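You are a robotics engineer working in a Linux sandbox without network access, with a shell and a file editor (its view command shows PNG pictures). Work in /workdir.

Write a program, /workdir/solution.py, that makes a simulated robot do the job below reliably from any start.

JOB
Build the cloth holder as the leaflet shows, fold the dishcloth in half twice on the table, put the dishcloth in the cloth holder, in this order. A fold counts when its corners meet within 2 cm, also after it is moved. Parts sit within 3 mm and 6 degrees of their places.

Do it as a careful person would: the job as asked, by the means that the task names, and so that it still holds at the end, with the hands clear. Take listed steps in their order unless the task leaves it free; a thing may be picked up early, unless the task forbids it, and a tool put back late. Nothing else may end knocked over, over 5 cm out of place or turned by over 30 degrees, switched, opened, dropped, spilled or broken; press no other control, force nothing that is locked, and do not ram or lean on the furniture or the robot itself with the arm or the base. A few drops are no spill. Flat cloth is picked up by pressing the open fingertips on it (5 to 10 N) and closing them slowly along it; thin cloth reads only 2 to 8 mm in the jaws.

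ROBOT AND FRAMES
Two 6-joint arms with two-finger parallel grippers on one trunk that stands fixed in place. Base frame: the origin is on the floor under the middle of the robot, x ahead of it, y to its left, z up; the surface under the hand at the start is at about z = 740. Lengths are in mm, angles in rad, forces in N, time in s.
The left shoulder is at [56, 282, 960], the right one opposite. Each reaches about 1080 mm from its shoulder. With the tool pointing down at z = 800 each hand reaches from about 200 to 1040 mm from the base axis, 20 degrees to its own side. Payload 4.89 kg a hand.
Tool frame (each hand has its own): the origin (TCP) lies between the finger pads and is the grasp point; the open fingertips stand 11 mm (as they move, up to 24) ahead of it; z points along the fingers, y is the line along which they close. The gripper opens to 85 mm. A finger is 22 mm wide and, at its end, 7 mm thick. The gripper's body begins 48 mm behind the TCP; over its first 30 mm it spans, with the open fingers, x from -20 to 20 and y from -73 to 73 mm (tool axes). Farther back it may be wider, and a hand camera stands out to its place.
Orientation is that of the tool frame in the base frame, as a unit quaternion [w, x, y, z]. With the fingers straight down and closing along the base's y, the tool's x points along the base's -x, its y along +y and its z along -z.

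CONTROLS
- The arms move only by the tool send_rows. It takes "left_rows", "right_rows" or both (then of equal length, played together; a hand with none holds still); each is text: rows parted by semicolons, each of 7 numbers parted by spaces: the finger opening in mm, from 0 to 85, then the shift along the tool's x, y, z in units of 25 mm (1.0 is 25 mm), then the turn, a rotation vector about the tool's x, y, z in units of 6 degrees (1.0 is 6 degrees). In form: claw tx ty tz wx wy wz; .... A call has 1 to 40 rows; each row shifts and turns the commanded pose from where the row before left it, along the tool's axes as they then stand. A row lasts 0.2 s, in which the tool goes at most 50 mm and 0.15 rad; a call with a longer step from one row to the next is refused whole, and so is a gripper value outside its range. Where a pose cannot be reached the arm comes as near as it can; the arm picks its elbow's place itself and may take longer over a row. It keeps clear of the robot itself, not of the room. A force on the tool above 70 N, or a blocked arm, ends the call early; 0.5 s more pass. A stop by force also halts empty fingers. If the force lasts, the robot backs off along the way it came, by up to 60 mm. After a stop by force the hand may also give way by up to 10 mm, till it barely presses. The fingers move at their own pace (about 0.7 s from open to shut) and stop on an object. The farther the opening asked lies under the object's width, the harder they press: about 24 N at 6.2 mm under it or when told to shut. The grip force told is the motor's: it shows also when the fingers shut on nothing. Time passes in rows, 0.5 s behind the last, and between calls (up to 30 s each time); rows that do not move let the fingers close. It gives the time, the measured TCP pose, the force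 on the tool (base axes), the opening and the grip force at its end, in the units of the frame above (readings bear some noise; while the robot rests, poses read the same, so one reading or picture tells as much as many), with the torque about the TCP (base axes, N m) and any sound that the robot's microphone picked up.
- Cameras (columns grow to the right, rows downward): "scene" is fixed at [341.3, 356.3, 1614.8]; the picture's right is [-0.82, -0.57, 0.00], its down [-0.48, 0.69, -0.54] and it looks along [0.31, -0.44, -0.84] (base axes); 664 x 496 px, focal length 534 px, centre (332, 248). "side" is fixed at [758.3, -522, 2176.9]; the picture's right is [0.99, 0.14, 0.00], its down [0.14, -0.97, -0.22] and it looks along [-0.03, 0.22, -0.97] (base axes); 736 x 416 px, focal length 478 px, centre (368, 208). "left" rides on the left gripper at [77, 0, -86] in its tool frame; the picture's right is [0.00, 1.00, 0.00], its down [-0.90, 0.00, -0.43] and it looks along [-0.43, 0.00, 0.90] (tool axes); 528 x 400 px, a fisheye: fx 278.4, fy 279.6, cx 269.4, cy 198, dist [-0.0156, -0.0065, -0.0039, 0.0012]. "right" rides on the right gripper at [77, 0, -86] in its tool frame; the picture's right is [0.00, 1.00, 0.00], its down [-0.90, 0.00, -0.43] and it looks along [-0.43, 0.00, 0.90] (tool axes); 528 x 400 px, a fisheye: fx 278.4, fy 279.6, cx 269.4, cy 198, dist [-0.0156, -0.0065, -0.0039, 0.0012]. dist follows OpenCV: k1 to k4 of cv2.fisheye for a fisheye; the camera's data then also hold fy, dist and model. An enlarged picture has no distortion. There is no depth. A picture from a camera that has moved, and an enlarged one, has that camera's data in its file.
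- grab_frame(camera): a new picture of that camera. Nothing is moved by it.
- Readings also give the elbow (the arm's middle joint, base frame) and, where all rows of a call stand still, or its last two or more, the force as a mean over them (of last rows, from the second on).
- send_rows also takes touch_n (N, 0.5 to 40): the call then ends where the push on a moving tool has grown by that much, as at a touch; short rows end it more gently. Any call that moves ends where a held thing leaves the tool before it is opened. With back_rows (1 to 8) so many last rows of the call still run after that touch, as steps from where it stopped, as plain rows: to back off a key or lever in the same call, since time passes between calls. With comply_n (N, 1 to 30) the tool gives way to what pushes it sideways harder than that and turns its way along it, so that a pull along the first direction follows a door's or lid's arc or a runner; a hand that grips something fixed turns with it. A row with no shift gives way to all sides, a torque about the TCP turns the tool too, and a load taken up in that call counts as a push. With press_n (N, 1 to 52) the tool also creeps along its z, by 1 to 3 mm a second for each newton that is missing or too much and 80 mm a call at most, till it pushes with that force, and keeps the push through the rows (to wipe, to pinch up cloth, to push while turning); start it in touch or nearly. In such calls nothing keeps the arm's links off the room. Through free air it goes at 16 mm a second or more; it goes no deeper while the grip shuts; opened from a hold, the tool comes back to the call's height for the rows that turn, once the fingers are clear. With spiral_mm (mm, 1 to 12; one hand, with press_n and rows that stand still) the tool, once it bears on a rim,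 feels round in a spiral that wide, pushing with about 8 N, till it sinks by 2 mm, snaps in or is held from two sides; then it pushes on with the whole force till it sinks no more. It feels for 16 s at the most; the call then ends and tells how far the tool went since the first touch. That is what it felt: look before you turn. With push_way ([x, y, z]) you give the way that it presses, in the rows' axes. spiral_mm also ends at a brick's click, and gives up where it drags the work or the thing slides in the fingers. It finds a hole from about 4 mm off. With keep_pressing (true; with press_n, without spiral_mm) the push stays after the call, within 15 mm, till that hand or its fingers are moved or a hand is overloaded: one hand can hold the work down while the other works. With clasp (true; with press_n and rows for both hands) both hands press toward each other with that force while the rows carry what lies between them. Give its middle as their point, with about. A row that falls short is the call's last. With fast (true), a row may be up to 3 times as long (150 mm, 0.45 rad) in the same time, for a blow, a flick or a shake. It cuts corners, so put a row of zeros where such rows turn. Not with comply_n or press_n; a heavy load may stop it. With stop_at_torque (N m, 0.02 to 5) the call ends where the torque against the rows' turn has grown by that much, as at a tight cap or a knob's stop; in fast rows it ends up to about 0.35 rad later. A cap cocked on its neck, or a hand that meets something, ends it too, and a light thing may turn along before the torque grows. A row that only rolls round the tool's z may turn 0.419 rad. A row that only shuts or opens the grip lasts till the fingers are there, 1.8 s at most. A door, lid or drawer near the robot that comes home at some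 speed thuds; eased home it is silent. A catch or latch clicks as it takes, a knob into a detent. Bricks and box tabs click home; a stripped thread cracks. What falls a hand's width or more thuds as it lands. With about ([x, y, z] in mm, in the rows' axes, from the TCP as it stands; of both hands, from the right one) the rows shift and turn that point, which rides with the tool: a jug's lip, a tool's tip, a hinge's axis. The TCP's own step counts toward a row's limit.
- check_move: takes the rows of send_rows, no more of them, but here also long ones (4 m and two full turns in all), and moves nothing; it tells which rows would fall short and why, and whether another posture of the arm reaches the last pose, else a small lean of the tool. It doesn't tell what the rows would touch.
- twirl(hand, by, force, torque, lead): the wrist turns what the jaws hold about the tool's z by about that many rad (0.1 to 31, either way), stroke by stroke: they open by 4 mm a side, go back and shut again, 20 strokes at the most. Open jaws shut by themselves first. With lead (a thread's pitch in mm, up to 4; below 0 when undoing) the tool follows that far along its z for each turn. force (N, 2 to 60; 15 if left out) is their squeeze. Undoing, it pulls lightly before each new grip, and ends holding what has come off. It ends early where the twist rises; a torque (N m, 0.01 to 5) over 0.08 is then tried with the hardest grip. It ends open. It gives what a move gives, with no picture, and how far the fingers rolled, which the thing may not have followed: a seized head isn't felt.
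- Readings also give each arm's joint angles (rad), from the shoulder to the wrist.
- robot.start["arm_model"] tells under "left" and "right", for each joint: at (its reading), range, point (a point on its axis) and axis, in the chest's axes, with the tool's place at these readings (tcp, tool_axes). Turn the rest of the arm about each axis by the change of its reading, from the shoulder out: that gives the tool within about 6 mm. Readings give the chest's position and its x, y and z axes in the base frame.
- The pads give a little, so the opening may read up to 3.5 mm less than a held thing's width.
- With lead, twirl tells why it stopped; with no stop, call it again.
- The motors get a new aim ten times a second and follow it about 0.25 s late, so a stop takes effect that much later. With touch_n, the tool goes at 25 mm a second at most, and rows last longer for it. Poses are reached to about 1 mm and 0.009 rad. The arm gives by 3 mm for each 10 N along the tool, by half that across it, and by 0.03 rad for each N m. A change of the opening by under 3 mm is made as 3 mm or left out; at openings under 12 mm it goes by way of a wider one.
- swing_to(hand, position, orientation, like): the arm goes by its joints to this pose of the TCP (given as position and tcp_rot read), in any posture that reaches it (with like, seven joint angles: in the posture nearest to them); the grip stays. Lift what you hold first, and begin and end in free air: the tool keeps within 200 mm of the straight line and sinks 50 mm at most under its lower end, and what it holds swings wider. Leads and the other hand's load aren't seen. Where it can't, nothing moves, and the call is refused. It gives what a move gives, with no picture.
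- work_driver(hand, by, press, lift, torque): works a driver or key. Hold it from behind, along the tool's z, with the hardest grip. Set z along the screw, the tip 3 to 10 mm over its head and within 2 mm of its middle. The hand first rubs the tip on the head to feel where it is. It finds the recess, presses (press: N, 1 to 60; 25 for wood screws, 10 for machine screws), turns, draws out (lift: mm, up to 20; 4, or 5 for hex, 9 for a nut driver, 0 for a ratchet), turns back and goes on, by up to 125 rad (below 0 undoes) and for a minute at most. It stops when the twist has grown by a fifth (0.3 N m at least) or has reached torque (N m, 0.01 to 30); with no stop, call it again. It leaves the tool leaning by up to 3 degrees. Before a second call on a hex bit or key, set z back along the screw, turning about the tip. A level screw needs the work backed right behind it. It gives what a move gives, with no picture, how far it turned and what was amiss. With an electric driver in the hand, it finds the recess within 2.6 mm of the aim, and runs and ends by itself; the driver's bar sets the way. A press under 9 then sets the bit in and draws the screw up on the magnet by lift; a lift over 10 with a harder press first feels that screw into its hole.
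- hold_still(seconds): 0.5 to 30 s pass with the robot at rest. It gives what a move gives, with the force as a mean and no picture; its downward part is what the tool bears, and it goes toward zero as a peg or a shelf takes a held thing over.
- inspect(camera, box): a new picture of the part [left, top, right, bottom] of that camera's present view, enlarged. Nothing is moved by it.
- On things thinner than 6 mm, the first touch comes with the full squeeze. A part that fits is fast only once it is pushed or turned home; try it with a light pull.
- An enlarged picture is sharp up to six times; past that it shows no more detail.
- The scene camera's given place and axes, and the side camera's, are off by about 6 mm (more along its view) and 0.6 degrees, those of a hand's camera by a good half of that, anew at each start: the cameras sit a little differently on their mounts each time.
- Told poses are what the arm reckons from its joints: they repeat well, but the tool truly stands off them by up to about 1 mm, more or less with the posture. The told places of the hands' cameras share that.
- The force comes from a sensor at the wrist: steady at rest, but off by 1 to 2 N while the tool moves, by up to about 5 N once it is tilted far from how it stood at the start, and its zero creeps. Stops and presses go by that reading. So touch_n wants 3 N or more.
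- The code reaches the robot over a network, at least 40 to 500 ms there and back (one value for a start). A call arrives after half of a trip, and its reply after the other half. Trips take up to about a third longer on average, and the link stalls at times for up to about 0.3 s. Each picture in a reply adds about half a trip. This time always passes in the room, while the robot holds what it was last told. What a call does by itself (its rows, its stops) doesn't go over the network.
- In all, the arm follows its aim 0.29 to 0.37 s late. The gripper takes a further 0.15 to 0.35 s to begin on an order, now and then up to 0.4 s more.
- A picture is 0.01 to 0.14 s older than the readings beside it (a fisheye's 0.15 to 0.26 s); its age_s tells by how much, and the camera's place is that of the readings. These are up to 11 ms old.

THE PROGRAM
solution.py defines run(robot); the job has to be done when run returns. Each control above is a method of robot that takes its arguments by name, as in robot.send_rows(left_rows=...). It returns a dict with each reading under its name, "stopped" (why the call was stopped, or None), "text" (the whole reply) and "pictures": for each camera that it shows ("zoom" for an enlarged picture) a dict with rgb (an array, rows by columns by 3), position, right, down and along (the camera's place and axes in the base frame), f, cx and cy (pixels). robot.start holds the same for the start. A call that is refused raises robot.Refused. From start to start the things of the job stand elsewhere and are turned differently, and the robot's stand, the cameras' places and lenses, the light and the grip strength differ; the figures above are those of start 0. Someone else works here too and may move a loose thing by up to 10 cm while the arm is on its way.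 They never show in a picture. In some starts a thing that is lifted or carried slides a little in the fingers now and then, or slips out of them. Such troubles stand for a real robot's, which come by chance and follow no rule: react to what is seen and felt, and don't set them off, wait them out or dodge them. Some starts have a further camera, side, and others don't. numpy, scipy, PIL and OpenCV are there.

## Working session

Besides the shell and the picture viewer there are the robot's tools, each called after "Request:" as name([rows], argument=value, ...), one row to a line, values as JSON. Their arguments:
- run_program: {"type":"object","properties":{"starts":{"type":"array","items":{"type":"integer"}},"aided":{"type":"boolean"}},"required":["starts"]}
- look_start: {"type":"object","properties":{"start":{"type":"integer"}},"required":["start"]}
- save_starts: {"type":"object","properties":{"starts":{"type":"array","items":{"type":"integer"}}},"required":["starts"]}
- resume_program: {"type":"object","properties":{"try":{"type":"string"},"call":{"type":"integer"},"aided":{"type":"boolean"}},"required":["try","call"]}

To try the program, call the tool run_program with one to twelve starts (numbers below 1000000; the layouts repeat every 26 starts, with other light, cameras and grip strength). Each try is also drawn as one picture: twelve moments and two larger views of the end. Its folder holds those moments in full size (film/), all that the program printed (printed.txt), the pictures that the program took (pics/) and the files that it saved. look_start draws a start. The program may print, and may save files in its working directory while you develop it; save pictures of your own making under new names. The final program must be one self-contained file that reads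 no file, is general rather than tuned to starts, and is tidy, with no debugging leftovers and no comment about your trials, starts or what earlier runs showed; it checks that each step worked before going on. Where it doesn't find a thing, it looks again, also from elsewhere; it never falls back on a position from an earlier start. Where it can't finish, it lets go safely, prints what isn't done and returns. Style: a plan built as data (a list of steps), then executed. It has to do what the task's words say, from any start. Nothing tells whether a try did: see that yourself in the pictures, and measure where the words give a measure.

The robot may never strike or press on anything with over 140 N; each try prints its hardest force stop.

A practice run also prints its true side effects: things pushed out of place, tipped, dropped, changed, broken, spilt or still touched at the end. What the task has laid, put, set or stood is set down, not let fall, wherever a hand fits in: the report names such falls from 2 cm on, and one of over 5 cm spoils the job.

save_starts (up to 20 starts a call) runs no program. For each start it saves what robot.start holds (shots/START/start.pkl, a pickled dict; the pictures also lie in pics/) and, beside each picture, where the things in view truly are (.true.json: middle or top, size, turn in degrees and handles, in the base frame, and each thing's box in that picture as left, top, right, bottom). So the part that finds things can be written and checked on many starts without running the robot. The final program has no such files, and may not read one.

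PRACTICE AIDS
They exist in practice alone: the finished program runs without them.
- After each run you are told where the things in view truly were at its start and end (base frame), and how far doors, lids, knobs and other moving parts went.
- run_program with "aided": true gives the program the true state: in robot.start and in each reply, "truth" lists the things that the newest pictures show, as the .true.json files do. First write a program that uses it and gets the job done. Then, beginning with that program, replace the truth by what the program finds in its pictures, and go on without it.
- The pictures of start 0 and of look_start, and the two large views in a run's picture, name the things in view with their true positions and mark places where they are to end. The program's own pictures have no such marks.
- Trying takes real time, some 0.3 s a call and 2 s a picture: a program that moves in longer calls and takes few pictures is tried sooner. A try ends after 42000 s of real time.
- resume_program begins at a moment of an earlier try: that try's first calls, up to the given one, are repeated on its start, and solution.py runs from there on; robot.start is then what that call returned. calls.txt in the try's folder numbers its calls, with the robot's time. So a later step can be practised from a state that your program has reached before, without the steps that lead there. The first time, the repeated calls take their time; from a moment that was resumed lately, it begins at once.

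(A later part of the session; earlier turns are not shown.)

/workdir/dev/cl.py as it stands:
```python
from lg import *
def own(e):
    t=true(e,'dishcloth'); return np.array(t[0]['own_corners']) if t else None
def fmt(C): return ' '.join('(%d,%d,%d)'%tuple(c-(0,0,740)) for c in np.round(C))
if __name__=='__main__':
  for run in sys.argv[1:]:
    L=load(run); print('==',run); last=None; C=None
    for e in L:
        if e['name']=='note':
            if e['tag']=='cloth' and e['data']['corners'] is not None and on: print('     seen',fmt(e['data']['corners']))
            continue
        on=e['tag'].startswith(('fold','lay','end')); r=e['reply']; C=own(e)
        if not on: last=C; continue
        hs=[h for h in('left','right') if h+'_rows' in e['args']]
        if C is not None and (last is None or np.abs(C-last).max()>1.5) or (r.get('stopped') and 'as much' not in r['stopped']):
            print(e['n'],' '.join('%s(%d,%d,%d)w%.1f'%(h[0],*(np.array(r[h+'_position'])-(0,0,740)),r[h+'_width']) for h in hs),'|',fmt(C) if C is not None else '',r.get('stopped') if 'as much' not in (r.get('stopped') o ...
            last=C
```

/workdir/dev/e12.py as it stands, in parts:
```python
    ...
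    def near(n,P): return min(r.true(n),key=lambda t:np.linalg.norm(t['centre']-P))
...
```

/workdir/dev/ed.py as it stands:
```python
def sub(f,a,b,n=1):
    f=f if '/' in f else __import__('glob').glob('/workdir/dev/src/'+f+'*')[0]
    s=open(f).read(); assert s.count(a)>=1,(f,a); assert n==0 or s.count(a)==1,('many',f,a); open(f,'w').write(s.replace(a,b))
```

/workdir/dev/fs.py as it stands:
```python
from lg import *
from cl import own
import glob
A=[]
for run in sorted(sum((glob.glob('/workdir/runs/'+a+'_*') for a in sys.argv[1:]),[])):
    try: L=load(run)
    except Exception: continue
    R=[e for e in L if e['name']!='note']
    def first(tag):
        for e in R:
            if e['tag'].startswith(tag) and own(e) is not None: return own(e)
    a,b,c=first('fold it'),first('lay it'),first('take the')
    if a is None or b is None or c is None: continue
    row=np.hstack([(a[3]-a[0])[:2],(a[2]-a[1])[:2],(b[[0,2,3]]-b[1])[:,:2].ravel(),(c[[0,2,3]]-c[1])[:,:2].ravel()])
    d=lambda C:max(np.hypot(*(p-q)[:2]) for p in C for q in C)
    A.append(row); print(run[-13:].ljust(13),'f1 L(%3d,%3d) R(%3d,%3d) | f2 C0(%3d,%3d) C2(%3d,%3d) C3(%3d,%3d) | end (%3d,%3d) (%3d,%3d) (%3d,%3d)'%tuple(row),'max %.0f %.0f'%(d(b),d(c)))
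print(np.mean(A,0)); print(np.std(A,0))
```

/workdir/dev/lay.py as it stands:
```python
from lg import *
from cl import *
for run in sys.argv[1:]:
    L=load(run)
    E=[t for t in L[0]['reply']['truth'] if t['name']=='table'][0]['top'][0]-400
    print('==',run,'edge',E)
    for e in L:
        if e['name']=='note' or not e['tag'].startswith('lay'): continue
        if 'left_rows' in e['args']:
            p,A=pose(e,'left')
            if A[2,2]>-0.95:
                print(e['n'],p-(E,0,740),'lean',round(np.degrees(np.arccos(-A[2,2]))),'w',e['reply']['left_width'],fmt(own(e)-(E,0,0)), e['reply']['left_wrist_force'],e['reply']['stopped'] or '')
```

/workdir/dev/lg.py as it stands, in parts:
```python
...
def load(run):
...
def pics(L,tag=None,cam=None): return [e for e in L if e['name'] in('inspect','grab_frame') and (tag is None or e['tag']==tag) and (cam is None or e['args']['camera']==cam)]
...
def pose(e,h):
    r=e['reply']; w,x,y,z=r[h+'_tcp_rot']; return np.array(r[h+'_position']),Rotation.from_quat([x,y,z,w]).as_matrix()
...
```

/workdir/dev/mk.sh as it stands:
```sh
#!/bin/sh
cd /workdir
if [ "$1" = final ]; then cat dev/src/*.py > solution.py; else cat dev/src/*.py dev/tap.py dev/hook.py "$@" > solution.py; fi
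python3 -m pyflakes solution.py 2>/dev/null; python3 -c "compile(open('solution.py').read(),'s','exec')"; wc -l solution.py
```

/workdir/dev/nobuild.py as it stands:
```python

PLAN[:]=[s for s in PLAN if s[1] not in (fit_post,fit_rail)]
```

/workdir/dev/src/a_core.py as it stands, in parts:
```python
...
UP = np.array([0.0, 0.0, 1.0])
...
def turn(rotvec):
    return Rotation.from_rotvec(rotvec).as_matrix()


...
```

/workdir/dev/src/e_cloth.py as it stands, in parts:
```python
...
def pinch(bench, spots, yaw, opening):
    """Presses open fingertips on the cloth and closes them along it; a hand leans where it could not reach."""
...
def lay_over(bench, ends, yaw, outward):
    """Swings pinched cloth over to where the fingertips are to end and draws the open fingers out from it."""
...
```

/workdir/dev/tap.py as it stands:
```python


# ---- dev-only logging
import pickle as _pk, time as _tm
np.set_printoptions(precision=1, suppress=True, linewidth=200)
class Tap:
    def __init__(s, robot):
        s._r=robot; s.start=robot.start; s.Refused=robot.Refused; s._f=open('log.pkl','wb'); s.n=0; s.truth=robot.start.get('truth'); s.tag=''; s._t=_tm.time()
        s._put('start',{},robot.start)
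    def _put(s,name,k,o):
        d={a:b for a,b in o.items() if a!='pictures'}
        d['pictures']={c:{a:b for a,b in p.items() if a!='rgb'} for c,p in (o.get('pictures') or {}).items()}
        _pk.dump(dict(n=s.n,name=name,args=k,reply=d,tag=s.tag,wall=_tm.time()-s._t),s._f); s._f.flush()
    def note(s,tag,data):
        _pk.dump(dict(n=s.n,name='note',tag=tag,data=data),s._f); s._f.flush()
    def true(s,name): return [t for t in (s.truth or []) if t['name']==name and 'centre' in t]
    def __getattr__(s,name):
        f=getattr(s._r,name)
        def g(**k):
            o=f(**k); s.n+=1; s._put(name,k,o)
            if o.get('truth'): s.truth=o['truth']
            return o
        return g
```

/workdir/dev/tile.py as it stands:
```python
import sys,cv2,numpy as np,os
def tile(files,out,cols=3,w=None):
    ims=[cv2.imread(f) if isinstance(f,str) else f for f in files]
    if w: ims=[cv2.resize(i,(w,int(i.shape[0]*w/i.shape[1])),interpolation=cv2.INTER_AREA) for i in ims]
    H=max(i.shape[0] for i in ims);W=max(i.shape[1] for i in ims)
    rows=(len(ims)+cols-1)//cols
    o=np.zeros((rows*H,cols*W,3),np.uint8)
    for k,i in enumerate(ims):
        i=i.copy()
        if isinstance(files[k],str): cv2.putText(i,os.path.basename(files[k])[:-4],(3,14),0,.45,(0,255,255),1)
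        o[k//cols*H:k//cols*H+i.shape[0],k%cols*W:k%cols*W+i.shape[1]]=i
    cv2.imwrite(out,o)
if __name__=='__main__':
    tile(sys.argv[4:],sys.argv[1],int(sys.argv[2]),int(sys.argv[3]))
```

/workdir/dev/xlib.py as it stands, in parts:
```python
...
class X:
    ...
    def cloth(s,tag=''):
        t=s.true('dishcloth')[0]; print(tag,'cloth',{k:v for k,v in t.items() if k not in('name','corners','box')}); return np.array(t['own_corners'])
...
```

Request:
run_program(starts=[79,80,82,83,85,87,88,94], aided=true)

```text
start 79: the program ran to its end; ended at 260 s after 109 calls; force stops 0; side effects: none; picture: runs/034_start79/film.png
truly, at the start (base frame, mm): cloth holder middle [753.0, 256.0, 754.0], turned -85.0 degrees; corner post middle [588.0, -252.0, 784.0], turned -92.0 degrees; corner post middle [648.0, -254.0, 784.0], turned -92.0 degrees; corner post middle [708.0, -256.0, 784.0], turned -92.0 degrees; corner post middle [768.0, -258.0, 784.0], turned -92.0 degrees; holder rail middle [672.0, -425.0, 757.0], turned -92.0 degrees; holder rail middle [674.0, -370.0, 757.0], turned -92.0 degrees; holder rail middle [676.0, -315.0, 757.0], turned -92.0 degrees; dishcloth middle [706.0, -31.0, 743.0], its own corners [[551.0, 127.0, 743.0], [548.0, -175.0, 745.0], [852.0, -183.0, 743.0], [854.0, 119.0, 743.0]], 100% lying open; table top [895.0, -40.0, 740.0], turned 90.0 degrees; cloth holder top [753.0, 256.0, 754.0], turned -85.0 degrees; rail board middle [675.0, -340.0, 750.0], turned -92.0 degrees
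truly, at the end (base frame, mm): cloth holder middle [654.0, 289.0, 754.0], turned -87.0 degrees; corner post middle [588.0, -252.0, 784.0], turned -92.0 degrees; corner post middle [648.0, -254.0, 784.0], turned -92.0 degrees; corner post middle [708.0, -256.0, 784.0], turned -92.0 degrees; corner post middle [768.0, -258.0, 784.0], turned -92.0 degrees; holder rail middle [672.0, -425.0, 757.0], turned -92.0 degrees; holder rail middle [674.0, -370.0, 757.0], turned -92.0 degrees; holder rail middle [676.0, -315.0, 757.0], turned -92.0 degrees; dishcloth middle [644.0, 283.0, 767.0], its own corners [[568.0, 218.0, 775.0], [563.0, 224.0, 757.0], [562.0, 217.0, 764.0], [576.0, 210.0, 768.0]], 26% lying open; table top [895.0, -40.0, 740.0], turned 90.0 degrees; cloth holder top [654.0, 289.0, 754.0], turned -87.0 degrees; red t-shirt middle [795.0, 667.0, 742.0], its own corners (two of the hem, then the upper outer ends) [[630.0, 435.0, 742.0], [959.0, 434.0, 742.0], [1047.0, 781.0, 743.0], [543.0, 781.0, 743.0]], the middle of its top edge [795.0, 869.0, 742.0], 100% lying open
wall 607

start 80: the program ran to its end; ended at 229 s after 90 calls; force stops 0; side effects: none; picture: runs/034_start80/film.png
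truly, at the start (base frame, mm): cloth holder middle [641.0, 167.0, 754.0], turned -88.0 degrees; corner post middle [505.0, -355.0, 784.0], turned -90.0 degrees; corner post middle [565.0, -355.0, 784.0], turned -90.0 degrees; corner post middle [625.0, -355.0, 784.0], turned -90.0 degrees; corner post middle [685.0, -355.0, 784.0], turned -90.0 degrees; holder rail middle [576.0, -589.0, 747.0], turned 81.0 degrees; holder rail middle [595.0, -470.0, 757.0], turned -90.0 degrees; holder rail middle [595.0, -415.0, 757.0], turned -90.0 degrees; dishcloth middle [606.0, -131.0, 743.0], its own corners [[451.0, 28.0, 743.0], [448.0, -274.0, 745.0], [752.0, -283.0, 743.0], [754.0, 19.0, 743.0]], 100% lying open; table top [795.0, -140.0, 740.0], turned 90.0 degrees; cloth holder top [641.0, 167.0, 754.0], turned -88.0 degrees; rail board middle [595.0, -440.0, 750.0], turned -90.0 degrees; red t-shirt middle [695.0, 567.0, 742.0], its own corners (two of the hem, then the upper outer ends) [[528.0, 335.0, 742.0], [861.0, 335.0, 742.0], [947.0, 681.0, 743.0], [442.0, 681.0, 743.0]], the middle of its top edge [695.0, 769.0, 742.0], 100% lying open; cloth holder leaflet middle [924.0, -44.0, 873.0], turned -79.0 degrees
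truly, at the end (base frame, mm): cloth holder middle [612.0, 194.0, 754.0], turned -90.0 degrees; corner post middle [505.0, -355.0, 784.0], turned -90.0 degrees; corner post middle [565.0, -355.0, 784.0], turned -90.0 degrees; corner post middle [625.0, -355.0, 784.0], turned -90.0 degrees; corner post middle [685.0, -355.0, 784.0], turned -90.0 degrees; holder rail middle [576.0, -589.0, 747.0], turned 81.0 degrees; holder rail middle [595.0, -470.0, 757.0], turned -90.0 degrees; holder rail middle [595.0, -415.0, 757.0], turned -90.0 degrees; dishcloth middle [597.0, 193.0, 770.0], its own corners [[527.0, 131.0, 773.0], [509.0, 148.0, 757.0], [513.0, 133.0, 761.0], [530.0, 125.0, 761.0]], 25% lying open; table top [795.0, -140.0, 740.0], turned 90.0 degrees; cloth holder top [612.0, 194.0, 754.0], turned -90.0 degrees; red t-shirt middle [695.0, 567.0, 742.0], its own corners (two of the hem, then the upper outer ends) [[528.0, 335.0, 742.0], [861.0, 335.0, 742.0], [947.0, 681.0, 743.0], [442.0, 681.0, 743.0]], the middle of its top edge [695.0, 769.0, 742.0], 100% lying open; rail board middle [595.0, -440.0, 750.0], turned -90.0 degrees
wall 452

start 82: the program ran to its end; ended at 283 s after 108 calls; force stops 0; side effects: none; picture: runs/034_start82/film.png
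truly, at the start (base frame, mm): cloth holder middle [652.0, 245.0, 754.0], turned -92.0 degrees; corner post middle [505.0, -255.0, 784.0], turned -90.0 degrees; corner post middle [565.0, -255.0, 784.0], turned -90.0 degrees; corner post middle [625.0, -255.0, 784.0], turned -90.0 degrees; corner post middle [685.0, -255.0, 784.0], turned -90.0 degrees; holder rail middle [598.0, -509.0, 747.0], turned 73.0 degrees; holder rail middle [595.0, -370.0, 757.0], turned -90.0 degrees; holder rail middle [538.0, -298.0, 757.0], turned 91.0 degrees; dishcloth middle [606.0, -31.0, 743.0], its own corners [[451.0, 128.0, 743.0], [448.0, -174.0, 745.0], [752.0, -183.0, 743.0], [754.0, 119.0, 745.0]], 100% lying open; table top [795.0, -40.0, 740.0], turned 90.0 degrees; cloth holder top [652.0, 245.0, 754.0], turned -92.0 degrees; rail board middle [595.0, -340.0, 750.0], turned -90.0 degrees; cloth holder leaflet middle [948.0, 35.0, 873.0], turned -88.0 degrees
truly, at the end (base frame, mm): cloth holder middle [614.0, 292.0, 754.0], turned -88.0 degrees; corner post middle [505.0, -255.0, 784.0], turned -90.0 degrees; corner post middle [565.0, -255.0, 784.0], turned -90.0 degrees; corner post middle [625.0, -255.0, 784.0], turned -90.0 degrees; corner post middle [685.0, -255.0, 784.0], turned -90.0 degrees; holder rail middle [598.0, -509.0, 747.0], turned 73.0 degrees; holder rail middle [595.0, -370.0, 757.0], turned -90.0 degrees; holder rail middle [538.0, -298.0, 757.0], turned 91.0 degrees; dishcloth middle [605.0, 291.0, 768.0], its own corners [[531.0, 221.0, 774.0], [528.0, 226.0, 757.0], [532.0, 221.0, 763.0], [543.0, 210.0, 766.0]], 26% lying open; table top [795.0, -40.0, 740.0], turned 90.0 degrees; cloth holder top [614.0, 292.0, 754.0], turned -88.0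 degrees; red t-shirt middle [695.0, 667.0, 742.0], its own corners (two of the hem, then the upper outer ends) [[528.0, 435.0, 742.0], [861.0, 435.0, 742.0], [947.0, 781.0, 743.0], [442.0, 781.0, 743.0]], the middle of its top edge [695.0, 869.0, 742.0], 100% lying open; rail board middle [595.0, -340.0, 750.0], turned -90.0 degrees
wall 702

start 83: the program ran to its end; ended at 265 s after 101 calls; force stops 0; side effects: none; picture: runs/034_start83/film.png
truly, at the start (base frame, mm): cloth holder middle [629.0, 216.0, 754.0], turned -74.0 degrees; corner post middle [555.0, -305.0, 784.0], turned -90.0 degrees; corner post middle [615.0, -305.0, 784.0], turned -90.0 degrees; corner post middle [675.0, -305.0, 784.0], turned -90.0 degrees; corner post middle [735.0, -305.0, 784.0], turned -90.0 degrees; holder rail middle [588.0, -518.0, 755.0], turned 59.0 degrees; holder rail middle [645.0, -420.0, 757.0], turned -90.0 degrees; holder rail middle [645.0, -365.0, 757.0], turned -90.0 degrees; dishcloth middle [655.0, -81.0, 743.0], its own corners [[497.0, 74.0, 743.0], [499.0, -225.0, 745.0], [802.0, -232.0, 743.0], [800.0, 70.0, 743.0]], 100% lying open; table top [845.0, -90.0, 740.0], turned 90.0 degrees; cloth holder top [629.0, 216.0, 754.0], turned -74.0 degrees; rail board middle [645.0, -390.0, 750.0], turned -90.0 degrees; cloth holder leaflet middle [1021.0, -52.0, 873.0], turned -85.0 degrees
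truly, at the end (base frame, mm): cloth holder middle [612.0, 239.0, 754.0], turned -87.0 degrees; corner post middle [555.0, -305.0, 784.0], turned -90.0 degrees; corner post middle [615.0, -305.0, 784.0], turned -90.0 degrees; corner post middle [675.0, -305.0, 784.0], turned -90.0 degrees; corner post middle [735.0, -305.0, 784.0], turned -90.0 degrees; holder rail middle [588.0, -518.0, 755.0], turned 59.0 degrees; holder rail middle [645.0, -420.0, 757.0], turned -90.0 degrees; holder rail middle [645.0, -365.0, 757.0], turned -90.0 degrees; dishcloth middle [605.0, 236.0, 767.0], its own corners [[531.0, 168.0, 775.0], [534.0, 168.0, 757.0], [536.0, 162.0, 764.0], [542.0, 156.0, 767.0]], 26% lying open; table top [845.0, -90.0, 740.0], turned 90.0 degrees; cloth holder top [612.0, 239.0, 754.0], turned -87.0 degrees; red t-shirt middle [745.0, 616.0, 742.0], its own corners (two of the hem, then the upper outer ends) [[579.0, 385.0, 742.0], [911.0, 384.0, 742.0], [997.0, 731.0, 743.0], [493.0, 731.0, 743.0]], the middle of its top edge [745.0, 819.0, 742.0], 100% lying open; rail board middle [645.0, -390.0, 750.0], turned -90.0 degrees
wall 582

start 85: the program ran to its end; ended at 271 s after 116 calls; force stops 0; side effects: none; picture: runs/034_start85/film.png
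truly, at the start (base frame, mm): cloth holder middle [769.0, 314.0, 755.0], turned -68.0 degrees; corner post middle [663.0, -203.0, 784.0], turned -93.0 degrees; corner post middle [723.0, -206.0, 784.0], turned -93.0 degrees; corner post middle [783.0, -209.0, 784.0], turned -93.0 degrees; corner post middle [843.0, -211.0, 784.0], turned -93.0 degrees; holder rail middle [720.0, -462.0, 753.0], turned -152.0 degrees; holder rail middle [747.0, -322.0, 757.0], turned -93.0 degrees; holder rail middle [731.0, -247.0, 757.0], turned -98.0 degrees; dishcloth middle [755.0, 19.0, 743.0], its own corners [[601.0, 178.0, 743.0], [598.0, -124.0, 745.0], [902.0, -133.0, 743.0], [902.0, 170.0, 743.0]], 100% lying open; table top [945.0, 10.0, 740.0], turned 90.0 degrees; cloth holder top [769.0, 314.0, 755.0], turned -68.0 degrees; rail board middle [749.0, -292.0, 750.0], turned -93.0 degrees
truly, at the end (base frame, mm): cloth holder middle [701.0, 347.0, 754.0], turned -88.0 degrees; corner post middle [663.0, -203.0, 784.0], turned -93.0 degrees; corner post middle [723.0, -206.0, 784.0], turned -93.0 degrees; corner post middle [783.0, -209.0, 784.0], turned -93.0 degrees; corner post middle [843.0, -211.0, 784.0], turned -93.0 degrees; holder rail middle [720.0, -462.0, 753.0], turned -152.0 degrees; holder rail middle [747.0, -322.0, 757.0], turned -93.0 degrees; holder rail middle [731.0, -247.0, 757.0], turned -98.0 degrees; dishcloth middle [693.0, 347.0, 768.0], its own corners [[619.0, 278.0, 775.0], [617.0, 279.0, 757.0], [621.0, 274.0, 764.0], [630.0, 270.0, 768.0]], 26% lying open; table top [945.0, 10.0, 740.0], turned 90.0 degrees; cloth holder top [701.0, 347.0, 754.0], turned -88.0 degrees
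wall 600

start 87: the program ran to its end; ended at 319 s after 112 calls; force stops 0; side effects: none; picture: runs/034_start87/film.png
truly, at the start (base frame, mm): cloth holder middle [759.0, 161.0, 754.0], turned -79.0 degrees; corner post middle [655.0, -355.0, 784.0], turned -90.0 degrees; corner post middle [715.0, -355.0, 784.0], turned -90.0 degrees; corner post middle [775.0, -355.0, 784.0], turned -90.0 degrees; corner post middle [835.0, -355.0, 784.0], turned -90.0 degrees; holder rail middle [742.0, -558.0, 757.0], turned -113.0 degrees; holder rail middle [745.0, -470.0, 757.0], turned -90.0 degrees; holder rail middle [668.0, -405.0, 757.0], turned 89.0 degrees; dishcloth middle [756.0, -131.0, 743.0], its own corners [[601.0, 27.0, 743.0], [598.0, -275.0, 745.0], [902.0, -283.0, 743.0], [904.0, 19.0, 743.0]], 100% lying open; table top [945.0, -140.0, 740.0], turned 90.0 degrees; cloth holder top [759.0, 161.0, 754.0], turned -79.0 degrees; rail board middle [745.0, -440.0, 750.0], turned -90.0 degrees
truly, at the end (base frame, mm): cloth holder middle [704.0, 192.0, 754.0], turned -88.0 degrees; corner post middle [655.0, -355.0, 784.0], turned -90.0 degrees; corner post middle [715.0, -355.0, 784.0], turned -90.0 degrees; corner post middle [775.0, -355.0, 784.0], turned -90.0 degrees; corner post middle [835.0, -355.0, 784.0], turned -90.0 degrees; holder rail middle [742.0, -558.0, 757.0], turned -113.0 degrees; holder rail middle [745.0, -470.0, 757.0], turned -90.0 degrees; holder rail middle [668.0, -405.0, 757.0], turned 89.0 degrees; dishcloth middle [698.0, 190.0, 768.0], its own corners [[619.0, 128.0, 775.0], [621.0, 127.0, 757.0], [628.0, 115.0, 763.0], [627.0, 118.0, 768.0]], 27% lying open; table top [945.0, -140.0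, 740.0], turned 90.0 degrees; cloth holder top [704.0, 192.0, 754.0], turned -88.0 degrees
wall 659

start 88: the program ran to its end; ended at 281 s after 103 calls; force stops 0; side effects: none; picture: runs/034_start88/film.png
truly, at the start (base frame, mm): cloth holder middle [764.0, 144.0, 754.0], turned -65.0 degrees; corner post middle [655.0, -305.0, 784.0], turned -90.0 degrees; corner post middle [715.0, -305.0, 784.0], turned -90.0 degrees; corner post middle [775.0, -305.0, 784.0], turned -90.0 degrees; corner post middle [835.0, -305.0, 784.0], turned -90.0 degrees; holder rail middle [739.0, -534.0, 753.0], turned -113.0 degrees; holder rail middle [745.0, -420.0, 757.0], turned -90.0 degrees; holder rail middle [745.0, -365.0, 757.0], turned -90.0 degrees; dishcloth middle [756.0, -80.0, 747.0], its own corners [[611.0, 78.0, 743.0], [598.0, -221.0, 745.0], [901.0, -231.0, 743.0], [902.0, 69.0, 753.0]], 100% lying open; table top [945.0, -90.0, 740.0], turned 90.0 degrees; cloth holder top [764.0, 144.0, 754.0], turned -65.0 degrees
truly, at the end (base frame, mm): cloth holder middle [702.0, 230.0, 754.0], turned -88.0 degrees; corner post middle [655.0, -305.0, 784.0], turned -90.0 degrees; corner post middle [715.0, -305.0, 784.0], turned -90.0 degrees; corner post middle [775.0, -305.0, 784.0], turned -90.0 degrees; corner post middle [835.0, -305.0, 784.0], turned -90.0 degrees; holder rail middle [739.0, -534.0, 753.0], turned -113.0 degrees; holder rail middle [745.0, -420.0, 757.0], turned -90.0 degrees; holder rail middle [745.0, -365.0, 757.0], turned -90.0 degrees; dishcloth middle [693.0, 228.0, 767.0], its own corners [[621.0, 161.0, 775.0], [613.0, 166.0, 757.0], [615.0, 156.0, 763.0], [627.0, 152.0, 767.0]], 27% lying open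; table top [945.0, -90.0, 740.0], turned 90.0 degrees; cloth holder top [702.0, 230.0, 754.0], turned -88.0 degrees
wall 581

start 94: the program ran to its end; ended at 230 s after 85 calls; force stops 0; side effects: none; picture: runs/034_start94/film.png
truly, at the start (base frame, mm): cloth holder middle [649.0, 183.0, 754.0], turned -103.0 degrees; corner post middle [555.0, -355.0, 784.0], turned -90.0 degrees; corner post middle [615.0, -355.0, 784.0], turned -90.0 degrees; corner post middle [675.0, -355.0, 784.0], turned -90.0 degrees; corner post middle [735.0, -355.0, 784.0], turned -90.0 degrees; holder rail middle [604.0, -611.0, 754.0], turned -11.0 degrees; holder rail middle [591.0, -457.0, 757.0], turned 89.0 degrees; holder rail middle [645.0, -415.0, 757.0], turned -90.0 degrees; dishcloth middle [656.0, -131.0, 743.0], its own corners [[501.0, 27.0, 743.0], [498.0, -275.0, 745.0], [802.0, -283.0, 743.0], [804.0, 19.0, 743.0]], 100% lying open; table top [845.0, -140.0, 740.0], turned 90.0 degrees; cloth holder top [649.0, 183.0, 754.0], turned -103.0 degrees; rail board middle [645.0, -440.0, 750.0], turned -90.0 degrees
truly, at the end (base frame, mm): cloth holder middle [607.0, 197.0, 754.0], turned -91.0 degrees; corner post middle [555.0, -355.0, 784.0], turned -90.0 degrees; corner post middle [615.0, -355.0, 784.0], turned -90.0 degrees; corner post middle [675.0, -355.0, 784.0], turned -90.0 degrees; corner post middle [735.0, -355.0, 784.0], turned -90.0 degrees; holder rail middle [604.0, -611.0, 754.0], turned -11.0 degrees; holder rail middle [591.0, -457.0, 757.0], turned 89.0 degrees; holder rail middle [645.0, -415.0, 757.0], turned -90.0 degrees; dishcloth middle [596.0, 196.0, 768.0], its own corners [[522.0, 131.0, 776.0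], [514.0, 139.0, 757.0], [514.0, 131.0, 765.0], [527.0, 126.0, 768.0]], 27% lying open; table top [845.0, -140.0, 740.0], turned 90.0 degrees; cloth holder top [607.0, 197.0, 754.0], turned -91.0 degrees; rail board middle [645.0, -440.0, 750.0], turned -90.0 degrees; red t-shirt middle [745.0, 566.0, 742.0], its own corners (two of the hem, then the upper outer ends) [[578.0, 335.0, 742.0], [911.0, 335.0, 742.0], [997.0, 681.0, 743.0], [493.0, 681.0, 743.0]], the middle of its top edge [745.0, 769.0, 742.0], 100% lying open
wall 469
```

```bash
cd /workdir/dev; python3 fs.py 034; python3 lay.py 034_start80 034_start79 | cut -c1-115; python3 - <<'EOF'
from lg import *
from tile import tile
ims=[]
for s in (80,79,82,94):
    L=load(f'034_start{s}'); P=pics(L,'lay it into the holder'); ims+=[P[-3]['file'],P[-1]['file']]
tile(ims,'/tmp/a.png',4,340)
EOF
```

```text
s/034_start79 f1 L(  2,-12) R(  9, -3) | f2 C0( 18, -3) C2(  6, -3) C3( 21, -8) | end (  5, -6) ( -1, -7) ( 13,-14) max 22 19
s/034_start80 f1 L(  1,-11) R(  3, -3) | f2 C0( 20, -4) C2(  3, -4) C3( 17, -9) | end ( 18,-17) (  4,-15) ( 21,-23) max 20 31
s/034_start82 f1 L(  2,-10) R(  6, -2) | f2 C0( 10, -3) C2(  4, -3) C3( 15,-13) | end (  3, -5) (  4, -5) ( 15,-16) max 20 22
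s/034_start83 f1 L(  1, -9) R(  4, -2) | f2 C0(  7,  2) C2(  3, -2) C3( 11, -9) | end ( -3,  0) (  2, -6) (  8,-12) max 14 16
s/034_start85 f1 L(  4, -7) R(  2,  0) | f2 C0(  6,  1) C2(  2, -1) C3( 11, -6) | end (  2, -1) (  4, -5) ( 13, -9) max 13 16
s/034_start87 f1 L( -1, -8) R( -1,  1) | f2 C0(  6, 10) C2( -3,  0) C3(  3,  4) | end ( -2,  1) (  7,-12) (  6, -9) max 13 16
s/034_start88 f1 L( -4,-12) R(  4, -5) | f2 C0( 17, -1) C2(  3, -6) C3( 16, -9) | end (  8, -5) (  2,-10) ( 14,-14) max 18 20
s/034_start94 f1 L( -3,-12) R(  4, -3) | f2 C0( 18, -3) C2(  1, -4) C3( 12, -6) | end (  8, -8) (  0, -8) ( 13,-13) max 18 18
[  0.2 -10.1   3.9  -2.1  12.8  -0.1   2.4  -2.9  13.2  -7.    4.9  -5.1   2.8  -8.5  12.9 -13.8]
[2.5 1.8 2.7 1.8 5.7 4.3 2.4 1.8 5.  4.6 6.3 5.4 2.4 3.4 4.2 4.2]
== 034_start80 edge 395.0
78 [ -20.3 -148.7   16.4] lean 45 w 80.4 (-16,-200,21) (-29,-194,-12) (-31,-199,0) (-18,-204,9) [1.4, 1.3, -1.1] 
79 [   1.7 -147.9   15.3] lean 45 w 80.4 (-16,-200,21) (-29,-194,-12) (-31,-199,0) (-18,-204,9) [1.4, 1.8, -1.5] 
80 [   1.6 -147.9   15.3] lean 45 w 66.4 (-16,-200,21) (-25,-191,-16) (-31,-199,2) (-18,-204,9) [1.4, 2.2, -1.6] 
81 [  -5.  -146.9   26.8] lean 45 w 66.4 (-16,-200,21) (-33,-191,-3) (-32,-199,6) (-18,-204,11) [1.4, 1.7, -1.2] 
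82 [  -4.5 -147.1   28.4] lean 45 w 11.5 (-3,-197,48) (-24,-167,0) (-33,-194,23) (-20,-202,26) [1.0, 1.8, 2.1] 
83 [259.8 180.4 218. ] lean 45 w 11.1 (263,132,241) (240,163,190) (230,134,212) (246,124,218) [1.0, 0.7, -1.7] 
84 [149.3 178.9  46.9] lean 45 w 11.1 (151,129,68) (129,163,21) (121,131,42) (136,122,46) [2.0, 1.5, 0.9] 
85 [163.5 179.1  60.4] lean 45 w 49.6 (137,129,50) (127,162,22) (120,136,32) (136,127,34) [1.5, 1.8, -1.2] 
86 [113.6 179.6  92.1] lean 45 w 49.6 (132,131,33) (114,148,17) (118,133,21) (135,125,21) [1.2, 1.1, -1.4] 
== 034_start79 edge 495.0
97 [-23.1 -48.6  15.7] lean 45 w 80.3 (-17,-102,20) (-30,-98,-11) (-28,-102,6) (-13,-109,12) [-0.1, -0.4, -1.4] 
98 [  0.6 -48.9  15. ] lean 45 w 80.3 (-17,-102,20) (-30,-98,-11) (-28,-102,6) (-13,-109,12) [0.0, -0.9, -1.2] 
99 [  0.6 -48.8  14.9] lean 45 w 66.4 (-17,-102,20) (-28,-96,-13) (-28,-102,6) (-13,-109,12) [0.0, -0.9, -1.4] 
100 [ -7.1 -48.4  26.8] lean 45 w 66.4 (-17,-102,20) (-33,-98,1) (-28,-103,9) (-13,-109,13) [-0.1, -1.1, -1.3] 
101 [ -6.9 -48.7  27.3] lean 45 w 9.6 (-11,-101,40) (-25,-82,10) (-25,-102,23) (-14,-108,21) [0.8, -0.7, 0.9] 
102 [202.3 276.4 219.6] lean 45 w 9.1 (204,224,235) (186,243,203) (185,223,211) (202,216,218) [-0.4, -1.7, -1.7] 
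103 [ 92.4 268.7  46. ] lean 45 w 9.1 (92,216,59) (81,229,34) (76,215,40) (87,210,38) [-0.3, -0.9, -0.2] 
104 [107.2 269.6  59.9] lean 45 w 49.9 (83,219,54) (80,227,33) (75,216,42) (84,212,41) [0.0, -0.3, -1.3] 
105 [ 56.9 267.5  91.3] lean 45 w 49.9 (73,218,35) (68,224,17) (67,217,24) (81,210,28) [0.9, -1.5, -1.5] 
```

View /tmp/a.png

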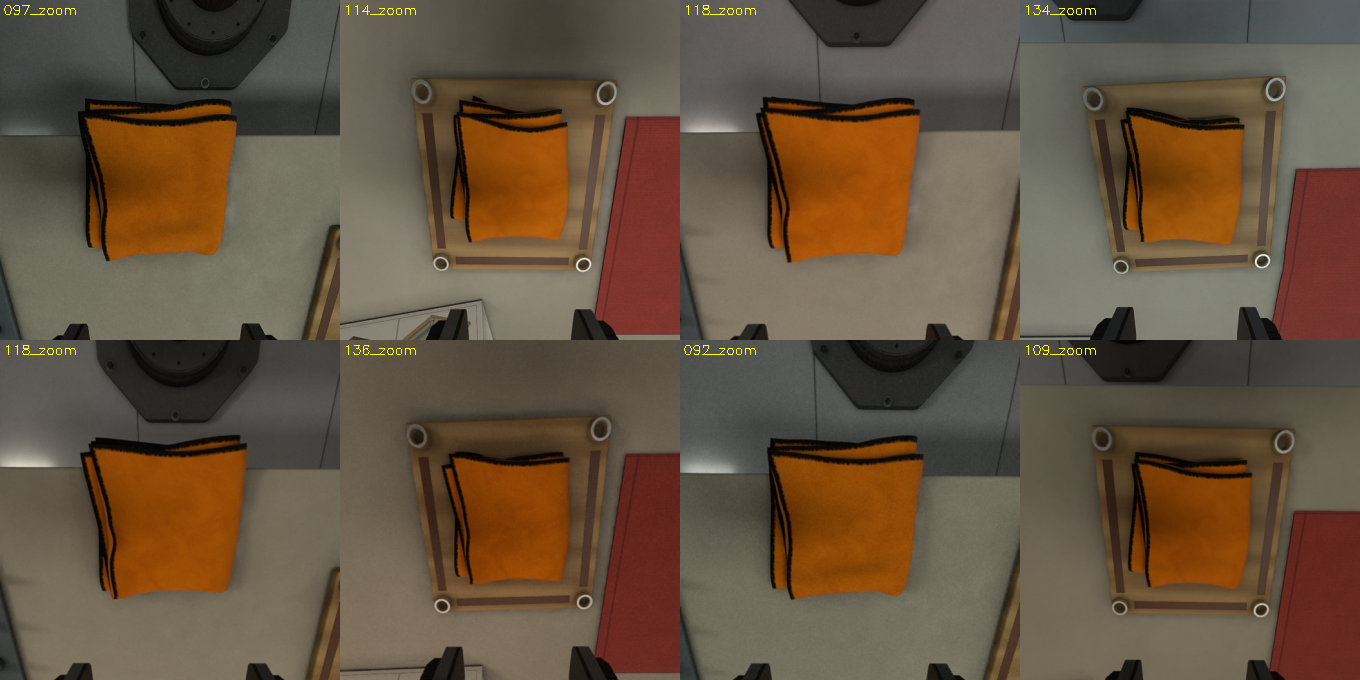

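```bash
cd /workdir/dev; cat > f3.py <<'EOF'
from lg import *
from cl import own
import glob
X=[]
for run in sorted(sum((glob.glob('/workdir/runs/'+a+'_*') for a in sys.argv[1:]),[])):
    try: L=load(run)
    except Exception: continue
    R=[e for e in L if e['name']!='note' and e['tag'].startswith('fold it')]
    i=[k for k,e in enumerate(R) if 'press_n' in e['args']]
    if not i: continue
    i=i[0]; b=own(R[0]); P=[pose(e,'right') for e in R[i-2:i+4]]; C=[own(e) for e in R[i:i+4]]
    T=[p+24*A[:,2] for p,A in P]
    v=(b[0]-b[1])[:2]; v/=np.linalg.norm(v); u=np.array([v[1],-v[0]]); F=np.array([u,v])
    seen=[e['data']['corners'] for e in L if e['name']=='note' and e['tag']=='cloth' and e['n']<R[i]['n']][-1]
    f=lambda d:F@d[:2]
    yaw=np.degrees(np.arctan2(*f(P[2][1][:,1])))
    row=[*f(T[0]-seen[0]),*f(T[2]-seen[0]),*f(T[4]-seen[1]),*f(T[2]-b[0]),*f(T[4]-b[1]),f(T[4]-T[2])[0],f(b[3]-b[0])[0],R[i]['reply']['right_width'],R[i+1]['reply']['right_width'],yaw,*f(C[3][1]-b[1]),*f(C[3][0]-C[3][1])]
    X.append(row); print(run[-11:],' '.join('%6.1f'%x for x in row))
X=np.array(X)
for cols in ([10],[10,6],[10,6,11],[10,6,11,12,13,14]):
    A=np.c_[X[:,cols],np.ones(len(X))]; k=np.linalg.lstsq(A,X[:,-2],rcond=None)[0]; print(cols,np.round(k,2).tolist(),(A@k-X[:,-2]).std())
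for cols in ([7,9],[7,9,10],[7,9,10,12,13]):
    A=np.c_[X[:,cols],np.ones(len(X))]; k=np.linalg.lstsq(A,X[:,-1],rcond=None)[0]; print(cols,np.round(k,2).tolist(),(A@k-X[:,-1]).std())
EOF
echo "            hover-seen    pinch-seen    end-seen      pinch-C0      end-C1        dx    C3-C0   w0   w1   yaw   C1drag     result"; python3 f3.py 029 030 031 034
```

```text
            hover-seen    pinch-seen    end-seen      pinch-C0      end-C1        dx    C3-C0   w0   w1   yaw   C1drag     result
029_start52   73.9  -15.9   74.8  -15.3   66.1   70.2   70.0  -26.7   68.8   64.9   -1.2   -4.0    8.5    6.8   -1.3   -3.0   20.0   10.0   -1.0
029_start53   72.5  -14.7   73.1  -13.7   63.7   72.0   65.5  -28.6   69.8   63.7    4.3   -6.0    7.6    6.8   -2.8   -1.1   19.0   14.0   -1.0
029_start55   71.9  -14.8   71.7  -15.2   66.8   71.0   67.7  -26.6   67.0   65.3   -0.8   -4.1   10.5    8.0   -0.7   -2.9   20.0    6.0    4.0
029_start56   70.0  -16.4   70.8  -16.5   67.5   70.7   65.6  -25.0   64.6   67.0   -1.0   -5.1   11.1   11.1   -0.1   -2.9   21.0    6.1    8.0
029_start57   70.4  -15.8   71.2  -15.6   66.2   70.2   67.7  -26.6   68.4   66.4    0.7   -2.1   10.8    8.8   -1.2   -0.9   19.0    7.0    4.0
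029_start58   70.5  -13.7   70.9  -13.6   66.4   71.3   66.3  -26.4   69.7   66.8    3.4   -5.1    6.5    6.0   -1.6   -2.8   21.0   14.0   -0.1
029_start59   71.8  -15.6   72.2  -16.0   67.0   71.2   67.7  -26.5   67.7   65.5    0.0   -2.9   10.7    9.3   -1.0   -2.1   19.0    8.0    7.1
029_start60   71.2  -14.5   72.2  -14.4   65.8   71.8   67.3  -26.1   67.4   66.6    0.2   -5.0   10.1    6.7   -1.4   -1.9   21.0   10.0    2.0
030_start53   72.4  -15.7   73.1  -15.9   65.6   71.0   69.0  -27.0   68.7   67.7   -0.3   -3.1   10.1    6.8   -1.3   -2.8   21.0    9.0    2.9
030_start55   72.2  -12.1   72.7  -12.2   62.9   73.7   52.7  -27.6   62.4   67.1    9.7  -18.6    6.3    6.3   -3.7   -3.5   22.9   23.0   -0.5
031_start61   70.2  -16.6   70.9  -17.3   62.7   69.6   67.3  -27.7   65.5   64.7   -1.8   -2.9   11.5    6.8   -1.3   -2.1   19.0   10.0    7.1
031_start62   73.8  -16.0   74.2  -15.2   63.4   67.5   72.8  -25.4   63.6   64.8   -9.3   -0.3    8.0    7.2   -0.3   -0.5   20.0   -8.7   10.2
031_start63   73.4  -16.2   73.8  -15.4   63.1   68.1   68.8  -25.0   62.9   64.1   -5.9   -2.9    7.8    6.8   -0.8   -1.3   21.0   -2.0   -0.0
031_start64   72.0  -15.9   73.2  -16.1   63.4   68.1   70.6  -25.6   63.1   64.6   -7.5   -1.1   10.1    9.4   -0.4   -0.8   23.0   -8.0    5.1
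031_start65   71.7  -17.2   72.5  -17.6   63.1   68.8   72.1  -28.0   66.4   64.0   -5.7   -1.3   12.3   11.2   -0.9   -1.5   18.1   -5.8    5.2
031_start67   72.1  -16.2   73.3  -15.7   63.1   68.1   72.9  -24.2   63.4   66.0   -9.4    0.1    8.7    7.5   -0.0   -0.1   21.0   -9.1   10.9
031_start68   72.2  -14.2   73.1  -15.1   63.2   69.2   74.8  -25.8   68.3   66.3   -6.4    2.8   11.1    8.4   -0.9    0.3   21.0   -5.9    9.1
031_start71   73.3  -16.2   74.7  -16.4   63.8   67.7   72.9  -26.4   64.5   63.9   -8.4   -1.1   10.8    8.1   -0.0   -0.7   20.0   -8.9    8.1
031_start74   73.4  -18.4   74.9  -17.9   63.5   68.1   74.2  -27.9   64.2   65.7  -10.0    1.0   11.2    8.3    0.0    0.0   21.0  -12.0   12.0
031_start75   71.8  -16.8   72.8  -16.5   65.0   67.4   78.1  -24.2   69.5   68.9   -8.5    7.4    7.6    6.8    0.4   -0.5   20.1   -6.5    6.5
031_start76   71.8  -16.8   72.6  -17.1   63.6   67.8   73.4  -25.8   64.8   66.6   -8.6    2.1   10.4    9.2   -0.4   -0.3   19.0  -11.1    8.9
031_start77   72.1  -14.2   72.9  -14.4   61.6   68.8   70.5  -25.6   65.1   66.7   -5.3   -0.0   10.9    7.6   -1.3    0.1   23.0   -1.0    6.0
034_start79   72.7  -17.6   73.7  -16.5   73.8   67.9   73.2  -27.6   82.2   65.2    9.0    1.6    6.7    6.1   -0.5   -1.5   18.1   17.9   -3.5
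034_start80   71.4  -17.9   72.4  -16.8   73.5   67.3   71.5  -28.1   78.5   64.4    7.1    0.8    6.7    6.3   -0.0   -1.6   18.0   19.9   -4.4
034_start82   72.3  -17.4   73.3  -16.4   72.8   66.2   75.4  -26.4   78.0   62.9    2.6    1.9    7.1    6.0    0.0   -3.9   21.0   10.0   -3.1
034_start83   73.4  -16.2   74.6  -16.1   73.6   67.9   74.8  -24.9   76.5   65.5    1.7    1.0    9.9    9.2   -0.0   -1.0   20.0    7.0    2.0
034_start85   72.6  -18.0   73.7  -16.9   73.1   67.2   75.1  -23.7   75.8   67.8    0.7    4.0    7.0    6.4   -0.1   -1.1   23.0    6.0    1.0
034_start87   71.7  -16.5   72.4  -17.1   73.8   67.8   69.7  -24.2   70.6   68.8    0.8   -1.0   11.2   10.9    0.1    0.0   20.0    6.0   10.0
034_start88   71.9  -15.5   72.6  -15.7   72.7   68.7   67.9  -27.2   73.3   64.4    5.4   -4.2    8.8    6.5   -0.4   -2.7   21.0   17.0   -1.2
034_start94   72.6  -15.6   73.5  -15.4   72.8   68.7   68.6  -26.4   74.2   64.3    5.7   -2.9    8.3    7.7   -0.9   -1.2   20.0   18.0   -2.8
[10] [1.73, 6.92] 2.326476041170934
[10, 6] [1.65, -0.2, 21.15] 2.1834043231268927
[10, 6, 11] [1.64, -0.31, 0.12, 29.0] 2.1797030167125886
[10, 6, 11, 12, 13, 14] [1.63, -0.49, 0.16, 0.8, -1.45, 0.86, 46.09] 1.7184279380780325
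[7, 9] [0.9, 0.71, -19.49] 4.323917792720333
[7, 9, 10] [-0.6, 1.18, -0.69, -90.6] 2.4442683699073458
[7, 9, 10, 12, 13] [-0.35, 0.99, -0.54, 0.53, 0.54, -80.09] 1.9860051430743597
```

```bash
cd /workdir/dev; python3 - <<'EOF'
from lg import *
from cl import own
import glob
X=[]
for run in sorted(sum((glob.glob('/workdir/runs/'+a+'_*') for a in ('029','030','031','034')),[])):
    L=load(run)
    R=[e for e in L if e['name']!='note' and e['tag'].startswith('fold it')]
    i=[e for e in R if 'press_n' in e['args']][0]; b=own(R[0])
    S=[e['data']['corners'] for e in L if e['name']=='note' and e['tag']=='cloth' and e['n']<i['n'] and e['data']['corners'] is not None]
    flat=[s for s in S if s[0,2]<750][-1]; top=S[-1]
    y=lambda C,a=0,b=1:215*(C[a,0]-C[b,0])/(C[a,1]-C[b,1])
    X.append([y(flat)-y(b),y(top)-y(b),y(top,3,2)-y(b),y(flat,3,2)-y(b)])
X=np.array(X); print(X.T); print(X.mean(0),X.std(0))
for w in (0,.1,.2,.3,.5): print(w,(X[:,0]*(1-w)+X[:,1]*w).mean(),(X[:,0]*(1-w)+X[:,1]*w).std())
EOF
```

```text
[[ -0.2  -1.6   1.1   2.4   0.7  -0.9  -0.4  -0.5   0.1  -3.4  -1.6   0.4  -1.5  -0.2   3.6  -1.    0.3   2.3   0.    6.6  -0.3   0.3   2.3   3.    3.6  -0.2   0.7   0.7  -1.   -1.2]
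 [ -5.4 -10.   -3.   -1.7  -4.1  -5.7  -3.8  -4.8  -5.2 -14.3  -4.7  -1.1  -3.4  -1.6  -2.7  -0.5  -2.5  -1.8  -1.    0.6  -0.3  -4.3  -6.6  -4.3  -2.2  -2.   -1.    0.5  -3.9  -4.6]
 [ -1.6  -4.6  -1.8  -2.1  -1.6  -2.8  -1.6  -2.1  -2.3 -11.   -3.1  -0.4  -3.   -0.8   1.   -0.7  -1.3  -0.1   0.5   1.1  -0.5  -2.4  -1.2   0.3   0.8  -0.2  -1.5   0.8  -1.6  -2.6]
 [ -0.2  -1.9   0.9   0.9  -0.7  -0.6  -0.7   0.2   0.4  -3.4  -1.1   0.5  -1.9   0.2   3.8   0.   -0.    3.3   0.5   2.1   0.1   0.8   4.3   4.1   2.6  -0.9   0.1   1.6   0.   -0.7]]
[ 0.5 -3.5 -1.6  0.5] [2.  3.  2.2 1.8]
0 0.47487352923626214 1.9573638575373176
0.1 0.0756403950947433 1.9302817383701012
0.2 -0.32359273904677555 1.9390318804132118
0.3 -0.7228258731882945 1.9831400359315166
0.5 -1.521292141471332 2.1670883957678515
```

```bash
cd /workdir/dev; python3 - <<'EOF'
from ed import sub
sub('e_',"(54, -32, 17)","(52, -32, 17)")
sub('e_',"(66, 23, 17)","(65, 24, 17)")
sub('e_',"OVERHANG = 18.0 ","OVERHANG = 16.0 ")
sub('e_',"""        near_left, near_right = bench.cloth.corners[:2]
        yaw = (bench.cloth.yaw + bench.hem_yaw) / 2
        frame = turn(yaw * UP)
        pinch(bench, {'right': near_left + frame @ (72, -17, 0)}, yaw, 50)
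        lay_over(bench, {'right': near_right + frame @ (74, 68, 16)}, yaw, yaw + np.pi / 2)
""","""        near_left, yaw = bench.cloth.corners[0], bench.hem_yaw
        frame = turn(yaw * UP)
        pinch(bench, {'right': near_left + frame @ (72, -17, 0)}, yaw, 50)
        lay_over(bench, {'right': near_left + frame @ (73, 70 - bench.cloth.sides[0], 16)}, yaw, yaw + np.pi / 2)
""")
sub('e_',"""        if abs(goal[0] - near[0]) > 6 or abs(goal[1] - near[1]) > 12 or abs(cloth.yaw) > 0.07:
""","""        off = max(abs(goal[0] - near[0]), goal[0] - cloth.corners[1, 0])
        if off > 5.5 or abs(goal[1] - near[1]) > 12 or abs(cloth.yaw) > 0.07:
""")
EOF
cd ..; dev/mk.sh dev/nobuild.py
```

```text
1463 solution.py
```

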